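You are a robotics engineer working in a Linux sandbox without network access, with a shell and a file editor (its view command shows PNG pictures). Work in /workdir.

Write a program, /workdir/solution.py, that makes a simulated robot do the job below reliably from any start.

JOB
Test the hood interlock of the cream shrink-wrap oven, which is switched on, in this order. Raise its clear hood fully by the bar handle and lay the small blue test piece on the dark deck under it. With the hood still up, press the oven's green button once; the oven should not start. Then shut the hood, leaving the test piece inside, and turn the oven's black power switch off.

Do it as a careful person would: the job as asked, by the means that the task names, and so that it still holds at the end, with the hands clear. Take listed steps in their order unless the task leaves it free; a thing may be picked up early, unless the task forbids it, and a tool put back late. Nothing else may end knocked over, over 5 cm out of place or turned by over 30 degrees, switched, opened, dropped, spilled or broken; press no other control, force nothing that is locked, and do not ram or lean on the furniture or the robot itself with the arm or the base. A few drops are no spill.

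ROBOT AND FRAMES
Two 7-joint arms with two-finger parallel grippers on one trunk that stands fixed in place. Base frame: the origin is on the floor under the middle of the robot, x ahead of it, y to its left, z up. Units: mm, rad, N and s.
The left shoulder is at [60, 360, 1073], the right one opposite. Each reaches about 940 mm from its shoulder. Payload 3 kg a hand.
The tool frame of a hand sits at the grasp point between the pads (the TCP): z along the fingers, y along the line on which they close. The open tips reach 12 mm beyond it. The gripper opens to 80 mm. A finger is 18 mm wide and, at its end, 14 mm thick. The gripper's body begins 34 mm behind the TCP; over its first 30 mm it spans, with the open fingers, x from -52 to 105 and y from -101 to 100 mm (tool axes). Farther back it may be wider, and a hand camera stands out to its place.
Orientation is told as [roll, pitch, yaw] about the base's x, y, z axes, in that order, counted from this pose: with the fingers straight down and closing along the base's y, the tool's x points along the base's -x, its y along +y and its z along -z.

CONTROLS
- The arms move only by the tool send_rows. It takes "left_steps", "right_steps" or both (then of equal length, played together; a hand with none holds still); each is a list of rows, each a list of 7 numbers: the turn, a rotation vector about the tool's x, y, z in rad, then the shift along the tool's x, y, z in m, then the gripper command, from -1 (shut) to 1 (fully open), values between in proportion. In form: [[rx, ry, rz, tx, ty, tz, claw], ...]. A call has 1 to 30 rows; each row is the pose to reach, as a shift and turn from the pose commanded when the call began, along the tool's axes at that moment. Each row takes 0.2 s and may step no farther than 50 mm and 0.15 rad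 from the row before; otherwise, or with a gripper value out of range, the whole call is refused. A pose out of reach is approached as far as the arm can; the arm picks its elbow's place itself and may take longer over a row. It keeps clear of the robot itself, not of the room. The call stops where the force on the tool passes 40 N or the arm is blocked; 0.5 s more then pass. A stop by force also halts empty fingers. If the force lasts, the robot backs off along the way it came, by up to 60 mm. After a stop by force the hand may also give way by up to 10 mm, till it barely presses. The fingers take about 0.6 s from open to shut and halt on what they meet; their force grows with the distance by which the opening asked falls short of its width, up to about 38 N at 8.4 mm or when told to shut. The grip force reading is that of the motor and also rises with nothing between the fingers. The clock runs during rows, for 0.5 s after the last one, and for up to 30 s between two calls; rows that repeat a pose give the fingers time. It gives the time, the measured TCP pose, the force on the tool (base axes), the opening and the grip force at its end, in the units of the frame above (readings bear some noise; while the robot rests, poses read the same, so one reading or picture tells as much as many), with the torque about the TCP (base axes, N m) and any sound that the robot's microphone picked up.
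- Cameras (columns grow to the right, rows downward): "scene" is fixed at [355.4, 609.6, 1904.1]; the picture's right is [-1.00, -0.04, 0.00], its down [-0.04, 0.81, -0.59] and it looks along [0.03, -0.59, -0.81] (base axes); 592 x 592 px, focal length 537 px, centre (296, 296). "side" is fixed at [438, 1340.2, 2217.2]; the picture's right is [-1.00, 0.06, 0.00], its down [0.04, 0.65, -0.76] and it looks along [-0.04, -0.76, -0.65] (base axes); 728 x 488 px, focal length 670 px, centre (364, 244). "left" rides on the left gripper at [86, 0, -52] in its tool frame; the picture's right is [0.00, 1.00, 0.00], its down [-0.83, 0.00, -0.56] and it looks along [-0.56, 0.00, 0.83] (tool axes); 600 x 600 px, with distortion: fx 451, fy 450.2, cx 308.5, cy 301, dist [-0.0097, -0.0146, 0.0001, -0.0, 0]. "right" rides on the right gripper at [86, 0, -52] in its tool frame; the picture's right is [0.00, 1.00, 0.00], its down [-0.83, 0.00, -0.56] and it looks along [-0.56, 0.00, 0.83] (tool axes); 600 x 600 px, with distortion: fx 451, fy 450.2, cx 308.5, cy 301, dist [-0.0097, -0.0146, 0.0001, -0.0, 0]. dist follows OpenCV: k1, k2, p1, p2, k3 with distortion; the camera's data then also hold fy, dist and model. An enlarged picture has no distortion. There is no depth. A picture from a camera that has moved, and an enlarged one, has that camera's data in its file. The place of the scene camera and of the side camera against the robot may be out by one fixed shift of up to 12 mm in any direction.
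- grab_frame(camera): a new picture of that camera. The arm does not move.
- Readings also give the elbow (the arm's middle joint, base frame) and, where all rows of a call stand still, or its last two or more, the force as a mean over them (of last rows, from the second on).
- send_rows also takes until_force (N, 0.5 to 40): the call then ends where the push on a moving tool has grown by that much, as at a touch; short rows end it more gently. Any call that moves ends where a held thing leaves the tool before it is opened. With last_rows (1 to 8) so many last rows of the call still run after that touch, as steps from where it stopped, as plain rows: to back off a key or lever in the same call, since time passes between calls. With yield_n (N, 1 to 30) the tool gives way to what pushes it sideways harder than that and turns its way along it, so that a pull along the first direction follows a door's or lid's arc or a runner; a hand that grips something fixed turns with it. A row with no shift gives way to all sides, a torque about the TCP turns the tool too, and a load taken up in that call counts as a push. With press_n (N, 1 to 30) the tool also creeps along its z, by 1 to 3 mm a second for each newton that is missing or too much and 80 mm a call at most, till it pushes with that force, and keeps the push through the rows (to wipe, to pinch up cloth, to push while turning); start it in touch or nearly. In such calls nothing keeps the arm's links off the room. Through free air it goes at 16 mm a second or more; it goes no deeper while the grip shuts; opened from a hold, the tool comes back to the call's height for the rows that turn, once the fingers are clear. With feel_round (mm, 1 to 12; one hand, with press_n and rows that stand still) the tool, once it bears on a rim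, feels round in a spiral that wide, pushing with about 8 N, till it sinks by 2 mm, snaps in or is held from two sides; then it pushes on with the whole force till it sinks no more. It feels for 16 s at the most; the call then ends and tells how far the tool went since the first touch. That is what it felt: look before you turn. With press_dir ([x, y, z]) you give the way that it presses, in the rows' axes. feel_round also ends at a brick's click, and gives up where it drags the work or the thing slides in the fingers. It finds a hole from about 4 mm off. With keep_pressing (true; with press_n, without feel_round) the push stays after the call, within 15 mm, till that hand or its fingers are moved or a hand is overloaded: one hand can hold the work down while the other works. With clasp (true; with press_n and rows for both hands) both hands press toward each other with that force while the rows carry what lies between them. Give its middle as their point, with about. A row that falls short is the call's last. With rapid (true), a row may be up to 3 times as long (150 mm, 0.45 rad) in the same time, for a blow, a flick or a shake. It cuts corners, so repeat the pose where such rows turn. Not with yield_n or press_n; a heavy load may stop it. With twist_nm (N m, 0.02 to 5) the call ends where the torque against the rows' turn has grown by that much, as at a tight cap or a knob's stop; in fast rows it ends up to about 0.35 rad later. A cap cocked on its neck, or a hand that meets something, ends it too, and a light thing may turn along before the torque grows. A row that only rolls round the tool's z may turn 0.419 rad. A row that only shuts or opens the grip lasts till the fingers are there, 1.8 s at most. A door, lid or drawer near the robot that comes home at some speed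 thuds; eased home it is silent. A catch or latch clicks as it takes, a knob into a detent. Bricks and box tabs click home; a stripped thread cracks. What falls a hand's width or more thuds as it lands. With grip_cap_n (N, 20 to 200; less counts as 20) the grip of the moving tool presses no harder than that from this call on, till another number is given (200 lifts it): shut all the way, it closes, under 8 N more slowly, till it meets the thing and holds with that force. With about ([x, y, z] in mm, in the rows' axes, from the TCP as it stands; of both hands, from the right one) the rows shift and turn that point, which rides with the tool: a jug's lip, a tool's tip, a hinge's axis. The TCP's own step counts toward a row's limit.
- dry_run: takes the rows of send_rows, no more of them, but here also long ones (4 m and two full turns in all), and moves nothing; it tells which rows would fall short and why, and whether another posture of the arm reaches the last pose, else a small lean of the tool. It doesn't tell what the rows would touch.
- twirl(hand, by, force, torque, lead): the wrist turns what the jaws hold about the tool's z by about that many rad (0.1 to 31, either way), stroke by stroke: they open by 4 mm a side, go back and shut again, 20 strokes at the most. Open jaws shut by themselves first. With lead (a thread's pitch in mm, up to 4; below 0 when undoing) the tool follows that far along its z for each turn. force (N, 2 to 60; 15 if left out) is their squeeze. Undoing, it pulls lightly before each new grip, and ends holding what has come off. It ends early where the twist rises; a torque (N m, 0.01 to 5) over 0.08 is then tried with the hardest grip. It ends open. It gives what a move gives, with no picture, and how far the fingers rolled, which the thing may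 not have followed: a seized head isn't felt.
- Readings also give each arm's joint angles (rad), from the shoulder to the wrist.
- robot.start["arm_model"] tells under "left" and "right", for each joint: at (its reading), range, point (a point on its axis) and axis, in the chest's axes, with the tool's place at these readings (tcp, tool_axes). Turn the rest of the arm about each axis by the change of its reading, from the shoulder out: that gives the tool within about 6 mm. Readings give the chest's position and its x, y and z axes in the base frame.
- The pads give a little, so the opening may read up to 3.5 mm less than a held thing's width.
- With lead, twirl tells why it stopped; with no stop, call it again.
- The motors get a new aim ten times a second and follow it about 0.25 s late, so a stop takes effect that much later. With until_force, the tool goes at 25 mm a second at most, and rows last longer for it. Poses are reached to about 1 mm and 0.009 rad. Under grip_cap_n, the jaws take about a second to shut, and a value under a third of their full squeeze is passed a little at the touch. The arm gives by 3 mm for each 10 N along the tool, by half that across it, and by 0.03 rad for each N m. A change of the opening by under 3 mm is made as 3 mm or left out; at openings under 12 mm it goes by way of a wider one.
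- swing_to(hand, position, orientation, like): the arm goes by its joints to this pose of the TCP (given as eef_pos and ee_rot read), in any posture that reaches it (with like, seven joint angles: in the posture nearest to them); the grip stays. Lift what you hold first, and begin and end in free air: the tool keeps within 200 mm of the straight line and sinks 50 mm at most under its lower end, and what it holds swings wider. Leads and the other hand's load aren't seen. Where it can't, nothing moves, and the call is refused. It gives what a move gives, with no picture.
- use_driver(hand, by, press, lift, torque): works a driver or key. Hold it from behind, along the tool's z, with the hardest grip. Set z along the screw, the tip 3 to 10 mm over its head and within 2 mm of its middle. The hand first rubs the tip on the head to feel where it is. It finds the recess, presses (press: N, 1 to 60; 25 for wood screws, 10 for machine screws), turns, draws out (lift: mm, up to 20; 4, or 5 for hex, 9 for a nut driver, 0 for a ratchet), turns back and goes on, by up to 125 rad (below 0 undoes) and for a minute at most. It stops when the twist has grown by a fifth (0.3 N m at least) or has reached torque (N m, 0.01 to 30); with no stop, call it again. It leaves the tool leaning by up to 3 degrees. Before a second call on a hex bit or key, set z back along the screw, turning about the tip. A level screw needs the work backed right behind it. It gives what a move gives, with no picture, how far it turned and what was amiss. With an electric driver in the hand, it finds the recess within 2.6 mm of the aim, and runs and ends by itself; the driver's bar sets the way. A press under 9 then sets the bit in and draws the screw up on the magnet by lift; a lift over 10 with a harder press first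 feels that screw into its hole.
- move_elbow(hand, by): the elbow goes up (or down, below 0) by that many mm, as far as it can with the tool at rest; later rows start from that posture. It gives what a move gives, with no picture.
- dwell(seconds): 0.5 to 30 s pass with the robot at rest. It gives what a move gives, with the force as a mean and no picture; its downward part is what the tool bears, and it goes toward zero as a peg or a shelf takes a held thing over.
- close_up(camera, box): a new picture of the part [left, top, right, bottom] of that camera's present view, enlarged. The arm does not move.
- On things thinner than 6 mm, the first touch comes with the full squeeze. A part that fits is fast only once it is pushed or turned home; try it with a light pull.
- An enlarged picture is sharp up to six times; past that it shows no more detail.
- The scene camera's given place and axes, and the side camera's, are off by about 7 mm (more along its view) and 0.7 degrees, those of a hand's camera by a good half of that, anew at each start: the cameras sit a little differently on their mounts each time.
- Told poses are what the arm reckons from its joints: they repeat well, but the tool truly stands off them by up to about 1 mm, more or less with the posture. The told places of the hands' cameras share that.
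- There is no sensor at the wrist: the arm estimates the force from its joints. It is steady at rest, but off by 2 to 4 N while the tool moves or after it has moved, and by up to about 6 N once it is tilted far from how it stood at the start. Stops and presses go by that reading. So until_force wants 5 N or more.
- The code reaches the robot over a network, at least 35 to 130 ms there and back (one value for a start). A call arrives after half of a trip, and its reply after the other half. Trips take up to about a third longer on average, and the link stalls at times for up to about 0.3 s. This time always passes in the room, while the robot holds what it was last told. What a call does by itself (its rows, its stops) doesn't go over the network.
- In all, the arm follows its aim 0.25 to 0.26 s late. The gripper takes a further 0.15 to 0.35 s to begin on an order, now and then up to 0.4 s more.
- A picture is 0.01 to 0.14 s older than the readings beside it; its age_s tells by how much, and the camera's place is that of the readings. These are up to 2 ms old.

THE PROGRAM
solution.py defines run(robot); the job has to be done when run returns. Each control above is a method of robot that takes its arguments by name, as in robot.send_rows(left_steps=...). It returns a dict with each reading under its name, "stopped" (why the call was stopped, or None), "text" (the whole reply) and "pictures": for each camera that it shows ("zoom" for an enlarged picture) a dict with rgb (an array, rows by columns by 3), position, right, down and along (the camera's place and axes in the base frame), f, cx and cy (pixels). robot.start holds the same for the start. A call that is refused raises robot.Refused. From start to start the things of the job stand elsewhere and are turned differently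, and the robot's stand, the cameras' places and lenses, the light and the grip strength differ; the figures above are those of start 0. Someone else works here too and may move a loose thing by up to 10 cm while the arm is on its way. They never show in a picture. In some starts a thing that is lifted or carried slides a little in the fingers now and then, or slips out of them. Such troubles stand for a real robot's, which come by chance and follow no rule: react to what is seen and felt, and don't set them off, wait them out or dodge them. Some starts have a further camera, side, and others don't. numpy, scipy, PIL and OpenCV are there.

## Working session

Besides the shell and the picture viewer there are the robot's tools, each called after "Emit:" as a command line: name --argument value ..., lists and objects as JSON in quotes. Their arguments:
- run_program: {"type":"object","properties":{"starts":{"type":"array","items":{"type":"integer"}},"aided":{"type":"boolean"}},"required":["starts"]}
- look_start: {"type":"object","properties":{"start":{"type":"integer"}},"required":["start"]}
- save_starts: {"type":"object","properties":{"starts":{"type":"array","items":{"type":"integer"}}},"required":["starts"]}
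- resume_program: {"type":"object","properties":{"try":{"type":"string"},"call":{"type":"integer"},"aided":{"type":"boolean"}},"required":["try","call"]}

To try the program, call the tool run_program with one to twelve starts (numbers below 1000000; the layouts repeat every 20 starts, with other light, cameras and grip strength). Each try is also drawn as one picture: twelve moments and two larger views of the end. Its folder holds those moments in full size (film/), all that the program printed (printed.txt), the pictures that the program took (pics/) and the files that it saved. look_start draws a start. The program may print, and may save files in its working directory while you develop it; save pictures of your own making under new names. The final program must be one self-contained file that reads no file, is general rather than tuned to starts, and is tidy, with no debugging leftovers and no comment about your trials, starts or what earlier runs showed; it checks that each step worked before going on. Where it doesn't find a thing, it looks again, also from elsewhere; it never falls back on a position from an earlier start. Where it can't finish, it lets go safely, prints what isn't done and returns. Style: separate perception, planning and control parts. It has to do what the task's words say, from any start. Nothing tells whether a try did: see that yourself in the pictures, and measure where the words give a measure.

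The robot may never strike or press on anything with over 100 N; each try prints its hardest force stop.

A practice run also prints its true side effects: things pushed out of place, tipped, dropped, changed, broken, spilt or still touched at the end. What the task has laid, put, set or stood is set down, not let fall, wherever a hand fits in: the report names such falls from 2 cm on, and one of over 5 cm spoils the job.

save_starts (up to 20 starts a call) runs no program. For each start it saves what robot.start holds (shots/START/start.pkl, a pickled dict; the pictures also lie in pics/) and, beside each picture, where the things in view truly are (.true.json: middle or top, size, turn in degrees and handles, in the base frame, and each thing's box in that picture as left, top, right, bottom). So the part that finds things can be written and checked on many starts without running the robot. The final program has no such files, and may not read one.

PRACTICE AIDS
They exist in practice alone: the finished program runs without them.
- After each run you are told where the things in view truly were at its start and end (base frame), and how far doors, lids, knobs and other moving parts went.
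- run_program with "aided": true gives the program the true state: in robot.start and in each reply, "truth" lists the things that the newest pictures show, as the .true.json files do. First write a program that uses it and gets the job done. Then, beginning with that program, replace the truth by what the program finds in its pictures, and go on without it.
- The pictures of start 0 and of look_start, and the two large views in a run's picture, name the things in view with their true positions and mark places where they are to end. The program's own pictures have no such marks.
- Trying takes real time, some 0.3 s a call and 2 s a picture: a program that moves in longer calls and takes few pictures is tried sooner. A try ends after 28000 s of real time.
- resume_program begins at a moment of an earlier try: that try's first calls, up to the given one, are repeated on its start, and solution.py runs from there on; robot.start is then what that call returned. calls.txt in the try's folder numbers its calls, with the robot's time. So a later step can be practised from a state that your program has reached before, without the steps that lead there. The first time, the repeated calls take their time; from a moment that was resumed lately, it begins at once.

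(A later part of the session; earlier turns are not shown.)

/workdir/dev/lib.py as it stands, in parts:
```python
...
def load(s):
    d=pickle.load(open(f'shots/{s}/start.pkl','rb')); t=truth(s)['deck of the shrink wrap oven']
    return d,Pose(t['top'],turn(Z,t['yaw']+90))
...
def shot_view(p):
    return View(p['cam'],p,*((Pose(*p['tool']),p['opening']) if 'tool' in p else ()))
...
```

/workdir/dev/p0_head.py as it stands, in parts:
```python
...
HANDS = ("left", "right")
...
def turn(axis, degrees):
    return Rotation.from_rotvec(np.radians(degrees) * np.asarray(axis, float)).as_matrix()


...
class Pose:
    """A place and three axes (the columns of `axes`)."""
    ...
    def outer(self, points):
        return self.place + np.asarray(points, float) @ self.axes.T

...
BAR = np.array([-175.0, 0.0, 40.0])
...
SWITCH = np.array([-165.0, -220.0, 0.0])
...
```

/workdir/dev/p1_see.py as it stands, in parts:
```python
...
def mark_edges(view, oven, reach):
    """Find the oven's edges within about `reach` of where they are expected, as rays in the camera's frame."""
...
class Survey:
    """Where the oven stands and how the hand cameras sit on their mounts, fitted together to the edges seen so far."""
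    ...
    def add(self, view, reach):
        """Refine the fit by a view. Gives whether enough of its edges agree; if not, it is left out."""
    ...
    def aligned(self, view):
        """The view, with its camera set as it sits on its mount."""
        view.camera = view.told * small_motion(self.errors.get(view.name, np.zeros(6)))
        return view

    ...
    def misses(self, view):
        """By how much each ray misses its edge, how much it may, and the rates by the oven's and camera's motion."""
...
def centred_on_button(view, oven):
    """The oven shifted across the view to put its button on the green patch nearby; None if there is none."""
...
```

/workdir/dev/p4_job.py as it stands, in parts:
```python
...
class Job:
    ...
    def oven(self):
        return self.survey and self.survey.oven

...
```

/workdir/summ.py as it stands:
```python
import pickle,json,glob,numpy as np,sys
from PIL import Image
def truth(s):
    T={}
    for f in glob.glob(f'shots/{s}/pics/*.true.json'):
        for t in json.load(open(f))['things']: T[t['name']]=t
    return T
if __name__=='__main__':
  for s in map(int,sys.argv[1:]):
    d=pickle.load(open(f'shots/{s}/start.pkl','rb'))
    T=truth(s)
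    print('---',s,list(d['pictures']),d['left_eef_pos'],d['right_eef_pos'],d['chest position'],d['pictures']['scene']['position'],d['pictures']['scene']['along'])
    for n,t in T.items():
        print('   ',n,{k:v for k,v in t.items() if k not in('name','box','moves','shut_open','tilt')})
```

```bash
cd /workdir && f(){ cut -c1-190 | sed 's/stopped in row.*/STOP/; s/ T \[[^]]*\]//'; }; echo S9; sed -n 1,50p runs/013_start9/log.txt | grep -v centred | f; echo; grep -B8 -A6 "travel -> False" runs/013_start9/log.txt | tail -15 | f; echo S0; grep -B7 -A7 "travel -> False" runs/013_start0/log.txt | f; echo S2; grep -B9 -A8 "travel -> False" runs/013_start2/log.txt | f; echo S3; grep -B9 -A3 "pick_up -> None" runs/013_start3/log.txt runs/013_start4/log.txt -h | grep "find_piece\|has_room"| f; echo S17; sed -n '/== raise_hood/,/== lay_piece/p' runs/013_start17/log.txt | f
```

```text
S9
== find_oven
find_route -> 1: [ 0.6 -0.7 -0.7  1.5  0.   2.   0. ] 0.0s
  #1 send_ r n7  t 2.2 [375.0, -284.4, 1487.9] F [0.9, 0.4, -0.3] op 80.0
  #2 swing r dq 0.03  t 3.2 [374.9, -284.9, 1487.8] F [0.3, -0.6, 0.5] op 80.0
  #3 send_ r n7  t 5.2 [352.1, -526.4, 1456.7] F [1.0, 0.0, -0.1] op 80.0
travel -> True 0.0s
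oven_guesses -> 2: [738.64 233.64 926.  ] 45.0 6.2s
rank_plans -> 2: merit -1 slack 14 None [ 1.22  0.27 -0.91  1.1   0.27  1.91  0.67] 0.3s
find_route -> 1: [ 1.22  0.27 -0.91  1.1   0.27  1.91  0.67] 0.0s
  #4 send_ l n2  t 12.8 [336.5, 190.6, 1484.5] F [-3.3, -0.8, -0.9] op 80.0
  #5 swing l dq 0.01  t 13.9 [336.1, 190.1, 1484.6] F [-1.0, 0.2, -1.2] op 80.0
  #6 send_ l n1  t 14.9 [368.1, 183.7, 1471.8] F [-0.5, -2.1, -0.5] op 80.0
  #7 swing l dq 0.07  t 16.2 [368.4, 183.7, 1472.1] F [-1.0, -0.7, 0.1] op 80.0
  #8 send_ l n5  t 17.9 [490.2, 126.8, 1391.9] F [-0.3, -0.9, -0.3] op 80.0
  #9 swing l dq 0.41  t 19.2 [489.7, 127.0, 1392.2] F [-0.7, -1.1, -0.4] op 80.0
travel -> False 0.0s
find_route -> 1: [ 1.22  0.27 -0.91  1.1   0.27  1.91  0.67] 0.0s
  #10 swing l dq 0.41  t 20.6 [489.7, 127.0, 1392.1] F [-0.4, -0.9, -0.4] op 80.0
travel -> False 0.0s
find_route -> 1: [ 1.22  0.27 -0.91  1.1   0.27  1.91  0.67] 0.0s
  #11 swing l dq 0.41  t 21.9 [489.7, 127.0, 1392.2] F [-0.6, -1.1, -0.4] op 80.0
travel -> False 0.0s
find_route -> 1: [ 1.22  0.27 -0.91  1.1   0.27  1.91  0.67] 0.0s
  #12 swing l dq 0.41  t 23.3 [489.7, 127.0, 1392.1] F [-0.5, -1.0, -0.3] op 80.0
travel -> False 0.0s
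find_route -> 1: [-1.85 -0.31  2.11  1.1   0.32  1.92  0.64] 3.1s
  #13 send_ l n3  t 27.7 [484.0, 140.6, 1418.0] F [0.1, -1.0, -2.3] op 80.0
  #14 swing l dq 0.35  t 29.1 [484.1, 140.3, 1417.7] F [0.1, -0.9, -2.4] op 80.0
travel -> False 0.0s
find_route -> 1: [-1.85 -0.31  2.11  1.1   0.32  1.92  0.64] 3.2s
  #15 send_ l n3  t 33.5 [475.8, 149.7, 1441.1] F [-0.4, -0.8, -1.2] op 80.0
  #16 swing l dq 0.05  t 34.9 [475.7, 149.9, 1441.2] F [-1.0, -0.2, 0.3] op 80.0
  #17 send_ l n3  t 36.1 [462.1, 148.5, 1462.8] F [-0.2, -0.7, -1.4] op 80.0
  #18 swing l dq 0.16  t 37.4 [461.8, 149.0, 1463.1] F [-0.5, -1.8, -1.0] op 80.0
  #19 send_ l n3  t 38.6 [452.3, 136.7, 1473.2] F [-0.3, 0.4, -0.8] op 80.0
  #20 swing l dq 0.06  t 39.8 [452.3, 136.6, 1473.5] F [-2.0, -1.5, -0.2] op 80.0
  #21 swing l dq 0.11  t 41.0 [452.3, 136.6, 1473.5] F [-1.5, -1.4, -0.8] op 80.0
  #22 send_ l n2  t 42.0 [449.3, 124.8, 1473.6] F [-1.4, -0.6, 0.4] op 80.0
  #23 swing l dq 0.07  t 43.2 [449.4, 124.3, 1473.6] F [-1.1, -0.5, -1.2] op 80.0
  #24 swing l dq 0.01  t 44.7 [449.3, 124.4, 1473.6] F [-0.7, -0.4, -0.7] op 80.0
  #25 send_ l n8  t 47.6 [495.9, 71.2, 1404.3] F [-0.6, -1.0, -0.7] op 80.0
  #26 swing l dq 0.13  t 48.8 [495.6, 71.7, 1404.4] F [0.8, -1.7, -2.1] op 80.0
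  #27 send_ l n4  t 51.0 [545.6, 66.3, 1338.7] F [-0.4, -0.3, -0.7] op 80.0
travel -> True 0.0s
  #29 pic left [0]
add -> True 0.0s [743.43 231.33 925.99] 45.0 [-0.    0.    0.   -0.15  0.35  0.2 ]
rank_plans -> 8: merit 31 slack 95 None [-1.49 -0.18  2.06  2.04 -0.15  0.64  0.71] 0.7s
find_route -> 2: [-0.91 -0.22  1.49  1.84 -0.04  1.17  0.67] 0.1s
  #30 send_ l n6  t 54.8 [554.9, 39.7, 1230.3] F [-0.4, -0.3, -0.4] op 80.0
  #31 swing l dq 0.04  t 56.1 [554.9, 39.6, 1230.8] F [-0.3, -0.2, -1.3] op 80.0

  #56 pic scene [5]
find_piece -> [370.94 535.77 860.34] 25.4 0.0s
rank_plans -> 8: merit 21 slack 31 (0, 0, 0, 0, (0, 0)) [-1.45 -1.16  0.82  2.78  0.74  1.42 -0.75] 1.6s
find_route -> 2: [-1.69 -0.63  1.58  1.08  0.08  1.43 -0.45] 0.1s
  #57 send_ l n13  t 103.5 [664.3, 234.4, 1322.5] F [-1.0, -0.2, 0.4] op 43.8
  #58 swing l dq 0.02  t 104.9 [664.2, 234.1, 1322.2] F [1.0, -0.2, -0.8] op 43.8
  #59 send_ l n2  t 105.9 [648.6, 281.8, 1281.0] F [-1.2, -0.9, 0.9] op 43.8
  #60 swing l dq 0.26  t 106.8 [648.9, 281.7, 1280.6] F [-0.1, -0.3, -0.4] op 43.8
travel -> False 0.0s
find_route -> 1: [-1.45 -1.16  0.82  2.78  0.74  1.42 -0.75] 0.0s
  #61 send_ l n7  t 108.8 [516.3, 437.9, 1159.7] F [0.7, -2.2, 0.4] op 43.8
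  #62 swing l dq 0.03  t 109.9 [516.3, 437.6, 1159.2] F [-0.5, -0.9, -0.5] op 43.8
  #63 send_ l n8  t 112.1 [317.1, 509.5, 1044.6] F [0.3, -2.0, 0.9] op 43.8
travel -> True 0.0s
  #65 pic left [6]
S0
find_piece -> None 0.0s
  #30 pic scene [5]
find_piece -> [434.22 336.25 859.38] 47.6 0.0s
rank_plans -> 8: merit 23 slack 35 (180, 0, 0, 0, (0, 0)) [-1.09 -0.66  0.96  2.5   0.59  1.13 -2.83] 2.3s
find_route -> 2: [ 0.81  0.26 -0.08  1.18 -0.11  1.57 -0.46] 0.1s
  #31 send_ l n12  t 61.5 [566.5, 74.2, 1286.8] F [0.8, -0.9, -0.4] op 43.7
  #32 swing l dq 0.37  t 62.9 [566.8, 74.7, 1286.5] F [-0.2, -0.6, -0.6] op 43.7
travel -> False 0.0s
find_route -> 1: [-1.09 -0.66  0.96  2.5   0.59  1.13 -2.83] 0.0s
  #33 send_ l n5  t 64.6 [552.4, 145.8, 1270.7] F [0.3, -1.3, -1.1] op 43.7
  #34 swing l dq 0.02  t 66.1 [552.2, 145.7, 1270.3] F [-0.4, -0.3, 0.1] op 43.7
  #35 send_ l n5  t 67.7 [532.7, 205.5, 1229.8] F [0.8, -0.5, -0.7] op 43.7
  #36 swing l dq 0.03  t 69.1 [532.8, 205.8, 1229.9] F [0.3, 0.1, -1.1] op 43.7
  #37 swing l dq 0.07  t 70.4 [532.6, 205.6, 1229.8] F [-0.5, -0.5, 0.2] op 43.7
  #38 send_ l n4  t 71.8 [518.6, 259.9, 1169.8] F [0.5, -1.1, -0.6] op 43.7
S2
hood_angle -> 0.0239244152632014 0.0s
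check_hood -> True 0.1s
shut_hood -> None 4.3s
== switch_off
rank_plans -> 8: merit 13 slack 40 (180, (0, 0), (8, -0.5, -9)) [ 0.81  0.53  0.83  2.34 -1.8   1.76 -1.26] 9.9s
find_route -> 2: [-0.29 -0.07  1.98  2.51 -1.18  1.65 -1.79] 0.1s
  #108 send_ l n5  t 219.0 [219.5, -29.9, 1038.3] F [-1.2, 2.3, 0.0] op 26.0
  #109 swing l dq 0.39  t 220.7 [219.5, -29.6, 1038.0] F [-1.2, 2.0, 0.2] op 26.0
  #110 swing l dq 0.78  t 222.8 [219.4, -29.6, 1038.0] F [-1.2, 2.3, 0.2] op 26.0
travel -> False 0.0s
find_route -> 2: [-0.29  0.07  1.98  2.44 -1.36  1.68 -1.61] 0.1s
  #111 swing l dq 0.20  t 224.2 [219.5, -29.6, 1038.0] F [-1.2, 2.2, 0.0] op 26.0
  #112 send_ l n2  t 225.2 [219.6, -52.1, 1059.0] F [-2.0, 1.9, -1.8] op 26.0
  #113 swing l dq 0.04  t 226.6 [219.2, -51.9, 1058.8] F [-0.8, 1.5, -0.6] op 26.0
  #114 swing l dq 0.01  t 227.8 [219.4, -52.0, 1059.3] F [-1.7, 0.8, 0.6] op 26.0
  #115 send_ l n6  t 229.7 [238.5, -103.9, 1037.5] F [-1.8, 0.8, 1.7] op 26.0
  #116 swing l dq 0.02  t 231.1 [238.6, -103.7, 1037.8] F [-0.6, 2.2, -1.1] op 26.0
  #117 send_ l n5  t 232.7 [235.4, -131.9, 924.2] F [-0.8, 1.9, 0.3] op 26.0
S3
find_piece -> [613.02 318.23 859.4 ] 110.8 0.0s
has_room -> True 0.0s
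find_piece -> [607.43 262.08 859.4 ] 109.9 0.0s
find_piece -> [607.43 261.99 859.4 ] 109.9 0.0s
find_piece -> [443.45 485.27 859.89] 110.9 0.0s
has_room -> True 0.0s
find_piece -> [493.4  476.21 859.89] 107.5 0.0s
find_piece -> [493.5  476.2  859.89] 107.5 0.0s
S17
== raise_hood
rank_plans -> 7: merit -5 slack 18 (90, -25, 18, 25) [ 0.92  0.13 -0.07  2.41 -2.57  0.74  1.39] 1.8s
find_route -> 2: [ 1.36 -0.02 -0.42  2.26 -0.87  0.58  0.58] 0.1s
  #19 send_ l n6  t 32.6 [430.1, -94.3, 1059.7] F [1.4, -2.8, 1.9] op 36.0
  #20 swing l dq 0.26  t 33.8 [430.0, -94.4, 1059.8] F [1.5, -2.7, 2.0] op 36.0
  #21 swing l dq 0.07  t 35.4 [430.0, -94.4, 1059.8] F [0.9, -1.5, 1.5] op 36.0
  #22 send_ l n15  t 39.0 [476.0, -47.9, 968.6] F [1.5, -1.4, 2.6] op 36.0
travel -> True 0.0s
  #24 pic left [2]
add -> True 0.0s [691.44 -64.38 919.05] 0.1 [ 2.77  3.74  2.91 -0.07  0.26  0.22]
  #25 send_ l n2 {'until_force': 8} t 42.5 [516.3, -64.4, 959.0] F [-1.3, 1.3, 2.6] op 36.0
  #26 send_ l n4  t 44.4 [516.5, -64.6, 959.9] F [-0.5, 0.0, 5.6] op 11.9
take_hold -> True 0.0s
  #27 send_ l n12  t 47.4 [549.4, -64.7, 1080.1] F [-1.7, -0.7, 0.3] op 11.9
  #28 send_ l n12  t 50.4 [622.6, -64.3, 1179.6] F [-1.6, 2.1, -4.7] op 11.9
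  #29 send_ l n12  t 53.3 [727.3, -64.0, 1246.2] F [-0.8, -0.5, -6.9] op 11.9
  #30 send_ l n12  t 56.3 [839.0, -63.6, 1269.8] F [-1.1, 1.4, -16.4] op 11.9
  #31 send_ l n25 {'until_force': 10} t 58.7 [852.3, -63.7, 1270.1] F [-2.8, 1.6, -17.4] op 11.9 STOP
  #32 send_ l n24 {'until_force': 16} t 60.1 [852.4, -63.7, 1270.1] F [-2.6, 1.0, -14.1] op 11.9 STOP
  #33 send_ l n24 {'until_force': 24} t 61.8 [852.4, -63.7, 1270.1] F [-4.4, 1.9, -13.3] op 11.9 STOP
  #34 send_ l n4  t 64.3 [852.2, -63.8, 1270.7] F [-0.9, -1.1, 2.7] op 36.0
  #35 send_ l n2  t 65.3 [815.9, -45.9, 1287.3] F [1.4, -0.6, 3.2] op 36.0
  #37 pic left [3]
hood_angle -> 84.79906565872575 0.1s
check_hood -> True 0.1s
raise_hood -> None 2.3s
== lay_piece
```

View /workdir/runs/013_start2/film.png

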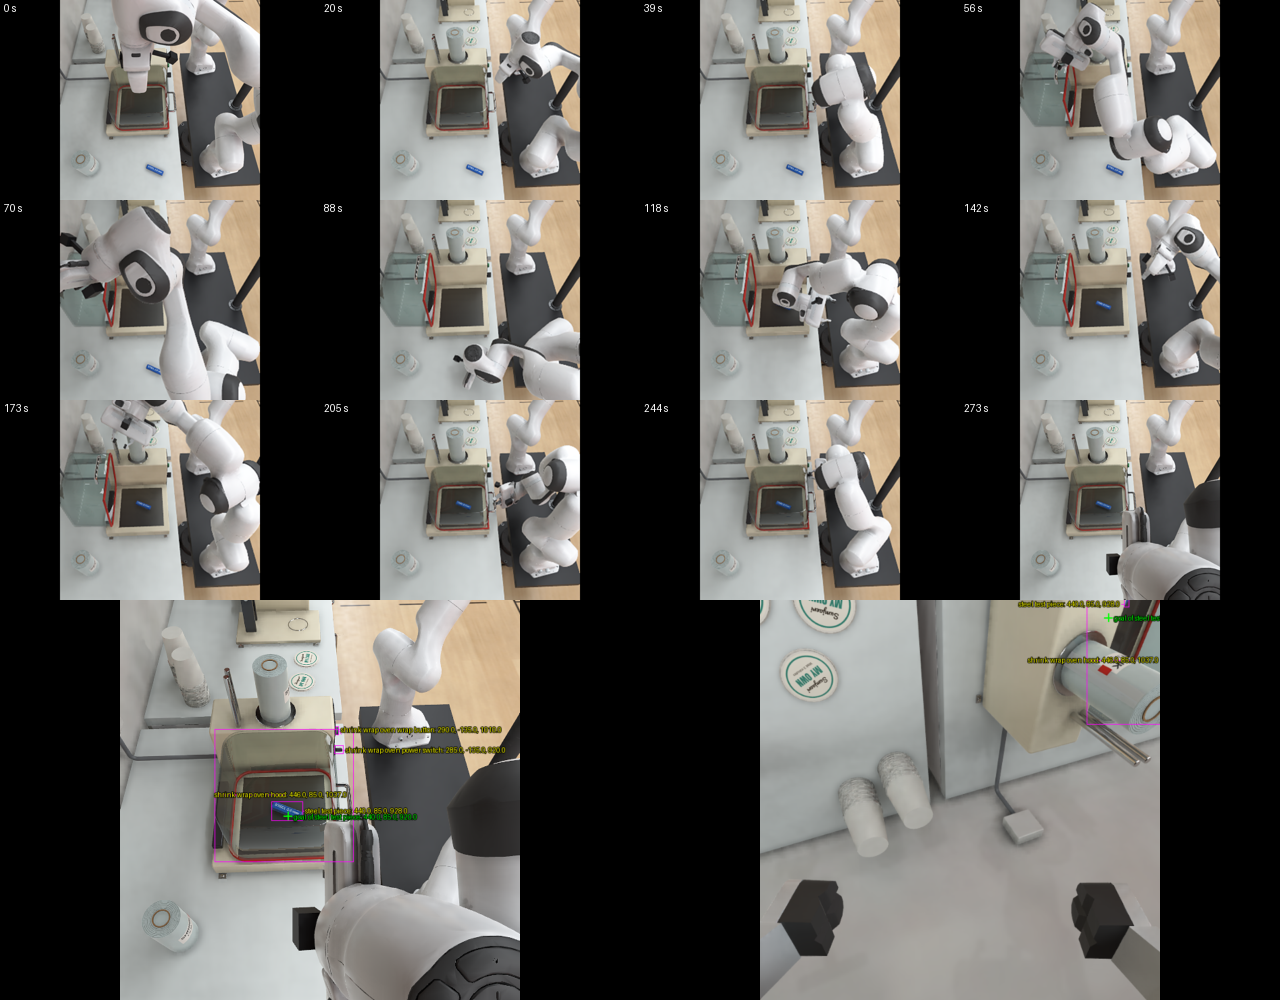

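```bash
cd /workdir && python dev/cal.py runs/002_start16 runs/012_start* runs/013_start*; for r in runs/013_start*; do echo $r $(grep -h "^hood_angle\|^switch_pointer\|^press ->" $r/log.txt | awk '{printf "%.1f ", $3}'); done; cat > dev/err.py <<'EOF'
from lib import *
import re
for run in sys.argv[1:]:
    s=int(re.search(r'start(\d+)',run).group(1)); d,o=load(s%20); S=None; out=[]
    for i,p in enumerate(pickle.load(open(f'{run}/shots.pkl','rb'))):
        if p['cam'] not in HANDS: continue
        v=shot_view(p)
        if S is None: S=Survey(centred_on_button(v,o*Pose((6,-5,-14),turn(Z,2))))
        ok=S.add(v,12 if i<2 else 7)
        if ok: out.append('%d:%.1f/%.1f(%d/%d)'%(i,np.linalg.norm(S.oven.outer(BAR)-o.outer(BAR)),np.linalg.norm(S.oven.outer(SWITCH)-o.outer(SWITCH)),np.sum(np.abs(S.misses(v)[0])<2*S.misses(v)[1]),S.marks[v].expected))
        else:
            e=mark_edges(S.aligned(v),S.oven,3).expected
            if e>5: out.append('%d:REJ%d'%(i,e))
    print(run[5:],*out)
EOF
python dev/err.py runs/013_start*
```

```text
rms/spread 0.23057291614402697 0.09516179842261244
rect 0 x -140.20+-0.13 thick -0.27 z -18.96+-0.11 (354) z -40.88+-0.11 (348) y 99.73+-0.14 (25) y -100.07+-0.10 (56) 
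rect 1 x -141.63+-0.13 thick 1.28 z 161.77+-0.10 (187) z -45.66+-0.11 (244) y -161.29+-0.08 (658) y -278.75+-0.10 (395) 
rect 2 x -142.63+-0.13 thick 0.35 z 41.07+-0.09 (371) z -40.86+-0.11 (129) y -179.09+-0.08 (328) y -261.02+-0.10 (165) 
rect 3 x -142.62+-0.13 thick 0.28 z 70.55+-0.09 (127) z 59.48+-0.09 (215) y -199.07+-0.09 (127) y -241.04+-0.09 (87) 
[[-0.61  0.11  3.47 -0.06 -0.13 -0.32]
 [ 2.54 -0.93  1.95 -0.06 -0.11 -0.26]
 [-0.21  3.36 -3.59  0.08  0.22 -0.29]
 [ 0.9  -4.18  8.05 -0.06 -0.04 -0.12]
 [-1.7  -3.72  3.32 -0.02 -0.01  0.  ]
 [ 5.    4.    1.16 -0.41 -0.01 -0.05]
 [-3.96  3.    3.58 -0.15  0.26 -0.32]
 [ 3.49  4.91  1.01 -0.03  0.17  0.29]
 [-1.58  0.99  1.5  -0.07 -0.16  0.  ]
 [-0.93 -3.4  -1.46 -0.13  0.21 -0.14]
 [-3.83 -4.37  2.44 -0.21 -0.12  0.04]
 [ 3.85  3.11  1.68 -0.34  0.25 -0.24]] [2.82 3.33 2.71 0.13 0.16 0.18]
[0.36 0.35 0.19 0.02 0.02 0.03]
runs/013_start0 84.9 0.0 85.9 4.4 0.2 -44.7
runs/013_start13 85.0 0.0 86.1 5.0 -0.0 -44.3
runs/013_start14 84.6 0.0 86.0 4.8 0.1 -45.0
runs/013_start17 84.8 0.0 86.0 4.1 0.1 -44.3
runs/013_start2 84.9 0.0 85.5 4.5 0.0 -44.8
runs/013_start3 84.7 0.0 86.5 5.1 0.0 -44.1
runs/013_start4 84.9 0.0 86.9 4.4 0.3 -44.3
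runs/013_start5 84.9 0.0 86.0 4.5 -0.0 -44.2
runs/013_start9 84.9 0.0 85.8 4.1 0.1 -44.8
013_start0 0:6.0/6.0(45/48) 1:5.0/4.9(42/42) 2:1.0/0.7(12/12) 13:1.6/1.6(12/13) 14:0.9/0.8(19/19) 16:0.8/0.8(12/12) 17:0.3/0.4(19/19) 18:0.3/0.3(22/22) 19:0.4/0.4(22/22) 20:0.4/0.4(22/22) 21:0.6/0.6(42/42)
013_start13 0:7.6/8.0(46/48) 1:7.4/7.6(42/42) 2:1.2/0.9(13/13) 10:1.2/0.7(37/37) 11:0.5/1.3(15/17) 13:0.4/1.0(15/15) 14:0.2/0.8(20/20) 15:0.2/1.0(20/20) 16:0.3/1.0(20/20) 17:0.3/1.0(20/20) 18:0.4/1.1(42/42)
013_start14 0:14.5/12.6(39/48) 1:3.6/3.6(42/42) 2:2.1/1.1(14/14) 10:2.1/1.5(39/39) 11:1.8/1.3(13/13) 13:1.8/1.3(17/17) 14:1.5/1.2(21/21) 15:1.3/1.0(20/20) 16:1.3/1.1(20/20) 17:1.2/1.1(20/20) 18:1.1/1.0(42/42)
013_start17 0:4.6/3.9(47/48) 1:4.1/4.0(42/42) 2:1.8/2.1(18/18) 11:1.9/2.1(37/37) 12:1.4/1.8(15/15) 14:1.6/1.8(17/17) 15:1.6/1.8(20/20) 16:1.5/1.8(21/21) 17:1.5/1.8(21/21) 18:1.5/1.7(21/21) 19:1.2/1.3(42/42)
013_start2 0:7.5/7.6(11/11) 1:1.9/1.9(43/43) 2:1.2/1.2(10/10) 10:1.7/1.7(40/40) 11:0.6/0.3(17/17) 13:0.8/0.8(11/11) 14:0.5/0.4(22/22) 15:0.5/0.6(21/21) 16:0.5/0.6(21/21) 17:0.5/0.6(21/21) 18:0.9/1.2(42/42)
013_start3 0:2.8/1.8(47/48) 1:2.2/1.9(42/42) 2:1.3/1.7(14/14) 13:0.7/1.1(39/39) 14:0.5/1.2(18/18) 16:0.6/1.5(15/15) 17:0.8/1.3(22/22) 18:0.9/1.5(21/21) 19:0.8/1.5(21/21) 20:0.8/1.5(21/21) 21:0.8/1.6(42/42)
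013_start4 0:6.9/6.9(47/48) 1:5.9/5.6(42/42) 2:0.7/0.3(11/11) 13:1.5/0.9(40/40) 14:1.1/1.1(14/14) 16:0.9/0.8(13/13) 17:0.2/0.7(20/20) 18:0.4/0.8(20/20) 19:0.3/0.8(20/20) 20:0.3/0.8(20/20) 21:0.2/0.6(42/42)
013_start5 0:6.4/7.2(45/48) 1:5.5/5.6(42/42) 2:1.6/1.0(15/15) 10:1.6/1.0(36/36) 11:0.4/0.2(17/17) 13:1.0/0.7(14/14) 14:0.7/0.5(20/20) 15:0.7/0.4(21/21) 16:0.6/0.4(21/21) 17:0.6/0.4(21/21) 18:0.6/0.5(42/42)
013_start9 0:6.7/6.8(41/42) 1:4.1/4.2(42/42) 2:1.5/1.3(12/12) 10:1.1/0.8(36/36) 11:1.5/1.2(18/18) 13:1.7/1.2(14/14) 14:1.6/1.3(21/21) 15:1.3/1.0(19/19) 16:1.3/0.9(19/19) 17:1.3/0.9(19/19) 18:1.3/0.9(42/42)
```

```bash
cd /workdir && ls . dev runs && cat build.sh && cat dev/p0_head.py dev/p1_see.py
```

```text
.:
__pycache__
build.sh
dev
pics
runs
shots
solution.py
start0
summ.py

dev:
base0.py
cal.py
dbg.py
err.py
lib.py
p0_head.py
p1_see.py
p2_plan.py
p3_ctl.py
p4_job.py
rect.py
sheet.py
t1.py
t2.py
t3.py
t4.py
t5.py
t6.py
t7.py
t8.py
t9.py
x1.py
x2.py

runs:
002_start16
003_start6
004_start6
005_start6
006_start6
007_start6
008_start6
009_start0
011_start0
012_start1
012_start6
013_start0
013_start13
013_start14
013_start17
013_start2
013_start3
013_start4
013_start5
013_start9
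#!/bin/sh
cd /workdir; cat dev/p0_head.py dev/p1_see.py dev/p2_plan.py dev/p3_ctl.py dev/p4_job.py "$@" > solution.py; python -m py_compile solution.py
"""Test the hood interlock of the shrink-wrap oven.

Raise the hood, lay the test piece on the deck, press the green button once,
shut the hood and turn the power off. Lengths are in mm, forces in N.
"""
import contextlib
import itertools
from collections import namedtuple

import cv2
import numpy as np
from scipy import ndimage, optimize
from scipy.spatial.transform import Rotation

HANDS = ("left", "right")


class Unfinished(Exception):
    """A step could not be done."""


def other_hand(hand):
    return HANDS[1 - HANDS.index(hand)]


# ======================================================================
# Geometry
# ======================================================================

X, Y, Z = np.eye(3)
FINGERS_DOWN = np.diag([-1.0, 1.0, -1.0])


def turn(axis, degrees):
    return Rotation.from_rotvec(np.radians(degrees) * np.asarray(axis, float)).as_matrix()


def dipped(degrees):
    """Tool axes with the fingers along x, dipping by so much, and the camera below them."""
    return turn(Y, degrees - 90) @ FINGERS_DOWN


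def unit(vector):
    return vector / np.maximum(np.linalg.norm(vector, axis=-1, keepdims=True), 1e-9)


class Pose:
    """A place and three axes (the columns of `axes`)."""

    def __init__(self, place=(0, 0, 0), axes=np.eye(3)):
        self.place, self.axes = np.array(place, float), np.array(axes, float)

    def __mul__(self, inner):
        return Pose(self.outer(inner.place), self.axes @ inner.axes)

    def inverse(self):
        return Pose(-self.place @ self.axes, self.axes.T)

    def outer(self, points):
        return self.place + np.asarray(points, float) @ self.axes.T

    def inner(self, points):
        return (np.asarray(points, float) - self.place) @ self.axes

    def shifted(self, shift):
        return Pose(self.place + shift, self.axes)

    def backed(self, distance):
        return self.shifted(-distance * self.axes[:, 2])

    def turn_to(self, other):
        return Rotation.from_matrix(self.axes.T @ other.axes).as_rotvec()

    def toward(self, other, part):
        return Pose(self.place + part * (other.place - self.place),
                    self.axes @ Rotation.from_rotvec(part * self.turn_to(other)).as_matrix())

    def line_to(self, other, step=30.0):
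        """Evenly spaced poses from here (left out) to `other`."""
        count = int(np.ceil(max(np.linalg.norm(other.place - self.place) / step,
                                np.linalg.norm(self.turn_to(other)) / 0.13, 1)))
        return [self.toward(other, row / count) for row in range(1, count + 1)]

    @property
    def yaw(self):
        return np.degrees(np.arctan2(self.axes[1, 0], self.axes[0, 0]))


def swung(pivot, axis, degrees):
    """The motion that turns things about a line."""
    axes = turn(axis, degrees)
    return Pose(pivot - axes @ pivot, axes)


# The oven's dimensions, in its own frame: the origin is in the middle of the
# deck, x runs from the front to the hinge, y to the left and z up.
BENCH_Z = -60.0
PANEL_X = -142.0
HINGE = np.array([165.0, 0.0, 6.0])
BAR = np.array([-175.0, 0.0, 40.0])
HOOD_UP = 85.0
BUTTON = np.array([-156.0, -220.0, 90.0])
SWITCH = np.array([-165.0, -220.0, 0.0])
SWITCH_ON, SWITCH_OFF = 45.0, -45.0
PIECE_SIZE = np.array([90.0, 22.0, 16.0])
FINGER_TIP = 12.0


def hood_at(degrees):
    return swung(HINGE, Y, degrees)


# ======================================================================
# Perception
# ======================================================================

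class View:
    """A picture, with the camera that took it and the fingers in front of that."""

    def __init__(self, name, picture, tool=None, opening=None):
        self.name = name
        axes = np.transpose([picture[axis] for axis in ("right", "down", "along")])
        self.told = self.camera = Pose(picture["position"], Rotation.from_matrix(axes).as_matrix())
        self.focal = np.array([picture["f"], picture.get("fy") or picture["f"]], float)
        self.centre = np.array([picture["cx"], picture["cy"]]) - 0.5
        self.lens = np.zeros(5) if picture.get("dist") is None else np.array(picture["dist"])
        self.size = np.array(picture["rgb"].shape[1::-1])
        self.fingers = [] if tool is None else [
            (tool * Pose(axes=turn(Z, side)), (-15, opening / 2 - 5, -60), (15, opening / 2 + 28, 17))
            for side in (0, 180)]
        rgb = cv2.GaussianBlur(np.asarray(picture["rgb"], np.float32), (0, 0), 0.7)
        red, green, blue = np.moveaxis(np.log(rgb + 12), 2, 0)
        self.light = rgb.mean(2)
        self.glow = rgb[..., 0] - rgb[..., 1]
        self.red = np.clip(4 * (red - green - np.abs(green - blue) - 0.08), 0, 1)
        self.green = np.clip(4 * (green - np.maximum(red, blue) - 0.08), 0, 1)
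        self.blue = (rgb[..., 2] - rgb[..., :2].max(2)) / (rgb[..., 2] + 20)

    def pixels(self, points):
        """Where points fall in the picture; those far out of view fall far outside it."""
        local = self.camera.inner(points)
        x, y = np.moveaxis(np.clip(local[..., :2] / np.maximum(local[..., 2:], 1e-3), -1.2, 1.2), -1, 0)
        k1, k2, p1, p2, k3 = self.lens
        square = x * x + y * y
        scale = 1 + square * (k1 + square * (k2 + square * k3)) + 2 * (p1 * y + p2 * x)
        return np.stack([x * scale + p2 * square, y * scale + p1 * square], -1) * self.focal + self.centre

    def sample(self, image, points):
        return ndimage.map_coordinates(image, np.moveaxis(self.pixels(points), -1, 0)[::-1], order=1)

    def grain(self, points):
        """The size of a pixel at each point."""
        return np.maximum(self.camera.inner(points)[..., 2], 30) / self.focal[0]

    def on_level(self, pixel, height):
        """The point at the given height that is seen at about this pixel."""
        ray = self.camera.axes @ (*((pixel - self.centre) / self.focal), 1)
        return self.camera.place + ray * (height - self.camera.place[2]) / min(ray[2], -1e-3)

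    def shows(self, points, screens=()):
        """Which points lie in the picture and behind neither a finger nor one of the given boxes."""
        pixels = self.pixels(points)
        shown = np.all((pixels > 4) & (pixels < self.size - 5), -1)
        for pose, *corners in [*screens, *self.fingers]:
            eye = pose.inner(self.camera.place)
            parts = [(corner - eye) / (pose.inner(points) - eye + 1e-9) for corner in corners]
            enter, leave = np.minimum(*parts).max(-1), np.maximum(*parts).min(-1)
            shown &= np.maximum(enter, 0) > np.minimum(leave, 1)
        return shown


def oven_screens(oven):
    """The parts of the oven that hide others: base, column, film roll, button and switch."""
    return [(oven, *box) for box in [((-138, -153, -50), (190, 153, -2)), ((-139, -284, -50), (190, -156, 171)),
                                     ((-20, -260, 171), (60, -180, 334)), ((-154, -235, 75), (-143, -205, 105)),
                                     ((-170, -234, -14), (-143, -206, 14))]]


def rectangle_edges(middle, first, second, light_inside):
    """A rectangle's outline in short stretches: each one's middle, span, way to the light side and facing."""
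    facing = unit(np.cross(first, second))
    stretches = []
    for across, along in ((first, second), (-first, second), (second, first), (-second, first)):
        length = 2 * np.linalg.norm(along) - 6
        count = int(np.ceil(length / 28))
        span = unit(along) * length / count
        stretches += [(middle + across + span * (index - (count - 1) / 2), span,
                       unit(across) * (-1 if light_inside else 1), facing) for index in range(count)]
    return stretches


def gasket_points():
    """Points along the red gasket round the hood's foot, about its own middle."""
    side = [(143, y, 0) for y in np.arange(-96, 97, 4)]
    corner = [(98, 98, 0) + turn(Z, angle) @ (45 * X) for angle in np.arange(2.5, 90, 5)]
    return np.vstack([np.array(side + corner) @ turn(Z, 90 * quarter).T for quarter in range(4)])


GASKET_MIDDLE = np.array([9.0, 0.0, 4.0])
GASKET = gasket_points()
DISPLAY = np.array([(PANEL_X - 2, y, z) for y in range(-260, -179, 2) for z in range(129, 146, 2)])
EDGES = np.array(rectangle_edges((-140.2, 0, -30), 11 * Z, 100 * Y, False)           # name plate
                 + rectangle_edges((-141.0, -220, 58), 104 * Z, 59 * Y, False)       # control panel
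                 + rectangle_edges((-142.3, -220, 0), 41.2 * Z, 41.2 * Y, True)      # switch plate
                 + rectangle_edges((-142.3, -220, 65), 5.6 * Z, 21.1 * Y, True))     # button label

Marks = namedtuple("Marks", "edges rays expected")


def mark_edges(view, oven, reach):
    """Find the oven's edges within about `reach` of where they are expected, as rays in the camera's frame."""
    middles = oven.outer(EDGES[:, 0])
    spans, to_light, facings = np.moveaxis(EDGES[:, 1:] @ oven.axes.T, 1, 0)
    sights = unit(middles - view.camera.place)
    lines = middles[:, None] + np.linspace(-0.5, 0.5, 9)[:, None] * spans[:, None]
    edges = np.flatnonzero(view.shows(lines, oven_screens(oven)).all(1) & ((sights * facings).sum(1) < -0.25))
    across = unit(np.cross(sights, spans))
    across = (across * np.sign((across * to_light).sum(1))[:, None])[edges]
    grain = view.grain(middles[edges])[:, None]
    offsets = grain * np.arange(-50, 50.1, 0.5)
    points = lines[edges, None] + (offsets[..., None] * across[:, None])[:, :, None]
    profiles = view.sample(view.light, points)
    framed = ndimage.minimum_filter1d(profiles.min(2), 9) > 0
    profiles = profiles.mean(2)
    rises = ndimage.gaussian_filter1d(profiles, 1.2, order=1)
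    contrasts = 6 * rises / (ndimage.uniform_filter1d(profiles, 9) + 15)
    peaks = framed & (rises == ndimage.maximum_filter1d(rises, 7)) & (contrasts > 0.25)
    nearness = offsets / np.maximum(reach, 1.5 * grain)
    scores = (peaks * np.minimum(contrasts, 0.9) * np.maximum(1 - (nearness / 1.6) ** 2, 0))[:, 1:-1]
    found = np.flatnonzero(scores.max(1) > 0)
    best = scores[found].argmax(1) + 1
    before, top, after = (rises[found, best + step] for step in (-1, 0, 1))
    offset = offsets[found, best] + grain[found, 0] * (after - before) / (4 * (2 * top - before - after) + 1e-6)
    rays = unit(view.camera.inner(middles[edges[found]] + offset[:, None] * across[found]))
    return Marks(edges[found], rays, len(edges))


def small_motion(values):
    return Pose(values[:3], Rotation.from_rotvec(values[3:]).as_matrix())


class Survey:
    """Where the oven stands and how the hand cameras sit on their mounts, fitted together to the edges seen so far."""

    MOUNT_DOUBT = 3.0, 3.0, 5.0, 0.005, 0.005, 0.005
    POSTURE_DOUBT = 0.6, 0.6, 0.6, 0.001, 0.001, 0.001

    def __init__(self, oven):
        self.oven = self.fitted = oven
        self.marks = {}     # by view
        self.errors = {}    # small motions of the camera: by its name for the mount, by view for the arm's posture

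    def add(self, view, reach):
        """Refine the fit by a view. Gives whether enough of its edges agree; if not, it is left out."""
        before = self.fitted, dict(self.errors), dict(self.marks)
        self.errors.setdefault(view.name, np.zeros(6))
        self.errors[view] = np.zeros(6)
        for part in (1, 0.6, 0.3, 0.15):
            self.marks[view] = mark_edges(self.aligned(view), self.seen_in(view), part * reach)
            for leeway in (0.5, 0.25, 0.1):
                self.adjust(leeway * part * reach)
        misses, spreads, _, _ = self.misses(view)
        if np.sum(np.abs(misses) < 2 * spreads) < max(6, 0.5 * self.marks[view].expected):
            self.fitted, self.errors, self.marks = before
            return False
        self.oven = self.seen_in(view)
        return True

    def aligned(self, view):
        """The view, with its camera set as it sits on its mount."""
        view.camera = view.told * small_motion(self.errors.get(view.name, np.zeros(6)))
        return view

    def seen_in(self, view):
        """The oven's pose as the arm reckons places in that view's posture."""
        camera = self.aligned(view).camera
        return camera * small_motion(self.errors[view]).inverse() * camera.inverse() * self.fitted

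    def misses(self, view):
        """By how much each ray misses its edge, how much it may, and the rates by the oven's and camera's motion."""
        oven, marks = self.seen_in(view), self.marks[view]
        middles = oven.outer(EDGES[marks.edges, 0])
        across = unit(np.cross(marks.rays @ view.camera.axes.T, EDGES[marks.edges, 1] @ oven.axes.T))
        local = across @ view.camera.axes
        return (((middles - view.camera.place) * across).sum(1), np.hypot(0.3, 0.6 * view.grain(middles)),
                np.column_stack([across, np.cross(middles - oven.place, across)[:, 2]]),
                -np.hstack([local, np.cross(view.camera.inner(middles), local)]))

    def adjust(self, leeway):
        """One step of a least-squares fit that pays little heed to stray marks."""
        columns = {key: slice(4 + 6 * index, 10 + 6 * index) for index, key in enumerate(self.errors)}
        doubts = [self.MOUNT_DOUBT if key in HANDS else self.POSTURE_DOUBT for key in self.errors]
        normal = np.diag(np.concatenate([(30, 30, 30, 0.1), *doubts]) ** -2.0)
        slope = normal @ np.concatenate([np.zeros(4), *self.errors.values()])
        for view in self.marks:
            misses, spreads, by_oven, by_camera = self.misses(view)
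            rates = np.zeros((len(misses), len(normal)))
            rates[:, :4], rates[:, columns[view]], rates[:, columns[view.name]] = by_oven, by_camera, by_camera
            weighted = rates.T / spreads ** 2 / (1 + (misses / (2 * spreads + leeway)) ** 2) ** 2
            normal, slope = normal + weighted @ rates, slope + weighted @ misses
        step = -np.linalg.solve(normal, slope)
        self.fitted = Pose(self.fitted.place + step[:3], turn(Z, np.degrees(step[3])) @ self.fitted.axes)
        self.errors = {key: error + step[columns[key]] for key, error in self.errors.items()}


def oven_guesses(views):
    """Poses, the likeliest first, of an oven that faces the robot and has its shut hood's gasket where red is seen."""
    cell, half = 5.0, 48
    grid = np.stack(np.meshgrid(np.arange(50, 1300, cell), np.arange(-900, 900, cell), 0, indexing="ij"), -1)[:, :, 0]
    rings = {}
    for yaw in range(0, 90, 3):
        ring = np.zeros((2 * half + 1,) * 2, np.float32)
        np.add.at(ring, tuple(np.round(turn(Z, yaw)[:2] @ GASKET.T / cell).astype(int) + half), 1 / len(GASKET))
        rings[yaw] = cv2.GaussianBlur(ring, (0, 0), 1.0) - cv2.GaussianBlur(ring, (0, 0), 4.0)
    found = []
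    for height in range(700, 1150, 10):
        red = sum((1 if view.name in HANDS else 0.6) * view.sample(view.red, grid + height * Z) for view in views)
        for yaw, ring in rings.items():
            _, score, _, (column, row) = cv2.minMaxLoc(cv2.filter2D(red, -1, ring, borderType=cv2.BORDER_CONSTANT))
            found.append((score, Pose(grid[row, column] + height * Z, turn(Z, yaw))))
    score, ring = max(found, key=lambda each: each[0])
    ovens = [ring * Pose(axes=turn(Z, 90 * quarter)) * Pose(-GASKET_MIDDLE) for quarter in range(4)]
    return sorted((oven for oven in ovens if score > 0.12 and oven.inverse().place[0] < BAR[0]),
                  key=lambda oven: (-sum(centred_on_button(view, oven) is not None for view in views),
                                    oven.inverse().place[0]))


def centred_on_button(view, oven):
    """The oven shifted across the view to put its button on the green patch nearby; None if there is none."""
    middle = oven.outer(BUTTON + 4 * X)
    sight = unit(middle - view.camera.place)
    aside = unit(np.cross(sight, view.camera.axes[:, 1]))
    shifts = np.mgrid[-45:46, -45:46].reshape(2, -1).T @ [aside, np.cross(sight, aside)]
    green = view.sample(view.green, middle + shifts) > 0.5
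    return oven.shifted(shifts[green].mean(0)) if 200 < green.sum() < 900 else None


def hood_angle(view, oven):
    """How far the hood stands open, told by its gasket; None where too little of that is seen."""
    angles = np.arange(-8, HOOD_UP + 8, 0.25)
    gasket = GASKET[GASKET[:, 0] < 0] + GASKET_MIDDLE
    points = np.array([(oven * hood_at(angle)).outer(gasket) for angle in angles])
    shown = view.shows(points, oven_screens(oven)[1:])
    display = view.pixels(oven.outer(DISPLAY + (DISPLAY - DISPLAY.mean(0)) * (0, 0.3, 1.5))).astype(np.int32)
    red = ndimage.maximum_filter(cv2.fillConvexPoly(view.red.copy(), cv2.convexHull(display), 0), 5)
    shares = (shown * view.sample(red, points)).sum(1) / (shown.sum(1) + 10)
    if shares.max() < 0.35:
        return None
    near = np.abs(angles - angles[shares.argmax()]) < 8
    return float(np.average(angles, weights=near * np.maximum(shares - 0.6 * shares.max(), 0)))


def switch_pointer(view, oven):
    """How far clockwise from upright the switch's white mark points; None where that is not seen."""
    angles = np.arange(SWITCH_OFF - 15, SWITCH_ON + 16)
    strip = np.stack(np.meshgrid(-7.5, np.arange(-4.5, 4.6, 0.5), np.arange(5, 13.1), indexing="ij"), -1)[0]
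    points = np.array([(oven * Pose(SWITCH, turn(X, angle))).outer(strip) for angle in angles])
    light = view.sample(view.light, points)
    middle, flanks = light[:, 6:-6], np.maximum(light[:, :-12], light[:, 12:])
    ridges = ((middle - flanks) / (middle + flanks + 10) * view.shows(points[:, 6:-6])).mean(2).max(1)
    if ridges.max() < 0.2:
        return None
    return float(np.average(angles, weights=np.maximum(ridges - 0.7 * ridges.max(), 0)))


def display_lit(view, oven):
    """Whether the display shows its red figures; None where it is out of sight."""
    points = oven.outer(DISPLAY)
    shown = view.shows(points, oven_screens(oven))
    return bool(np.percentile(view.sample(view.glow, points[shown]), 90) > 45) if shown.mean() > 0.5 else None


def fit_piece(view, oven, pixels):
    """Fit the test piece's outline to a patch of pixels. Gives the misfit against what is allowed, and its foot's pose."""
    rounding = 2.5
    corners = np.array(list(itertools.product((-1, 1), repeat=3))) * (PIECE_SIZE / 2 - rounding) + PIECE_SIZE[2] / 2 * Z
    ways = np.array([turn(Z, angle)[:2, 0] for angle in range(0, 360, 10)]).T
    outline = (pixels @ ways).max(0) + 0.3
    x, y, _ = oven.inner(view.on_level(pixels.mean(0), oven.place[2] + PIECE_SIZE[2] / 2))
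    level = oven.place[2] + (0 if PANEL_X < x < 195 and abs(y) < 155 else BENCH_Z)
    patch = np.array([view.on_level(pixel, level + PIECE_SIZE[2] / 2) for pixel in cv2.convexHull(pixels)[:, 0]])
    middle, sides, yaw = cv2.minAreaRect(patch[:, :2].astype(np.float32))
    x, y, _ = oven.inner((*middle, level))
    if not (60 < max(sides) < 150 and -200 < x < 480 and -160 < y < 680):
        return np.inf, None
    grain = view.grain(patch).mean()

    def pose(values):
        return Pose((*values[:2], level), turn(Z, values[2]))

    def misfits(values):
        points = pose(values).outer(corners)
        return grain * ((view.pixels(points) @ ways + rounding / view.grain(points)[:, None]).max(0) - outline)

    fit = optimize.least_squares(misfits, (*middle, yaw + 90 * (sides[1] > sides[0])))
    return np.sqrt(np.mean(fit.fun ** 2)) / (2.0 + 0.8 * grain), pose(fit.x)


def find_piece(view, oven):
    """The pose of the test piece's foot, with x along it, on the bench or the oven; None where it is not seen whole."""
    fits = [(1.0, None)]
    for least in (0.12, 0.2, 0.3):
        blue = (view.blue > least + max(np.median(view.blue), 0)).astype(np.uint8)
        blue = cv2.morphologyEx(blue, cv2.MORPH_CLOSE, np.ones((7, 7), np.uint8))
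        patches, _ = cv2.findContours(blue, cv2.RETR_EXTERNAL, cv2.CHAIN_APPROX_NONE)
        fits += [fit_piece(view, oven, patch[:, 0]) for patch in patches if cv2.contourArea(patch) > 25]
    return min(fits, key=lambda fit: fit[0])[1]


def on_deck(piece, oven):
    ends = oven.inner(piece.outer([PIECE_SIZE[0] / 2 * X, -PIECE_SIZE[0] / 2 * X]))
    return bool(np.all(np.abs(ends) < (90, 90, 10)))
```

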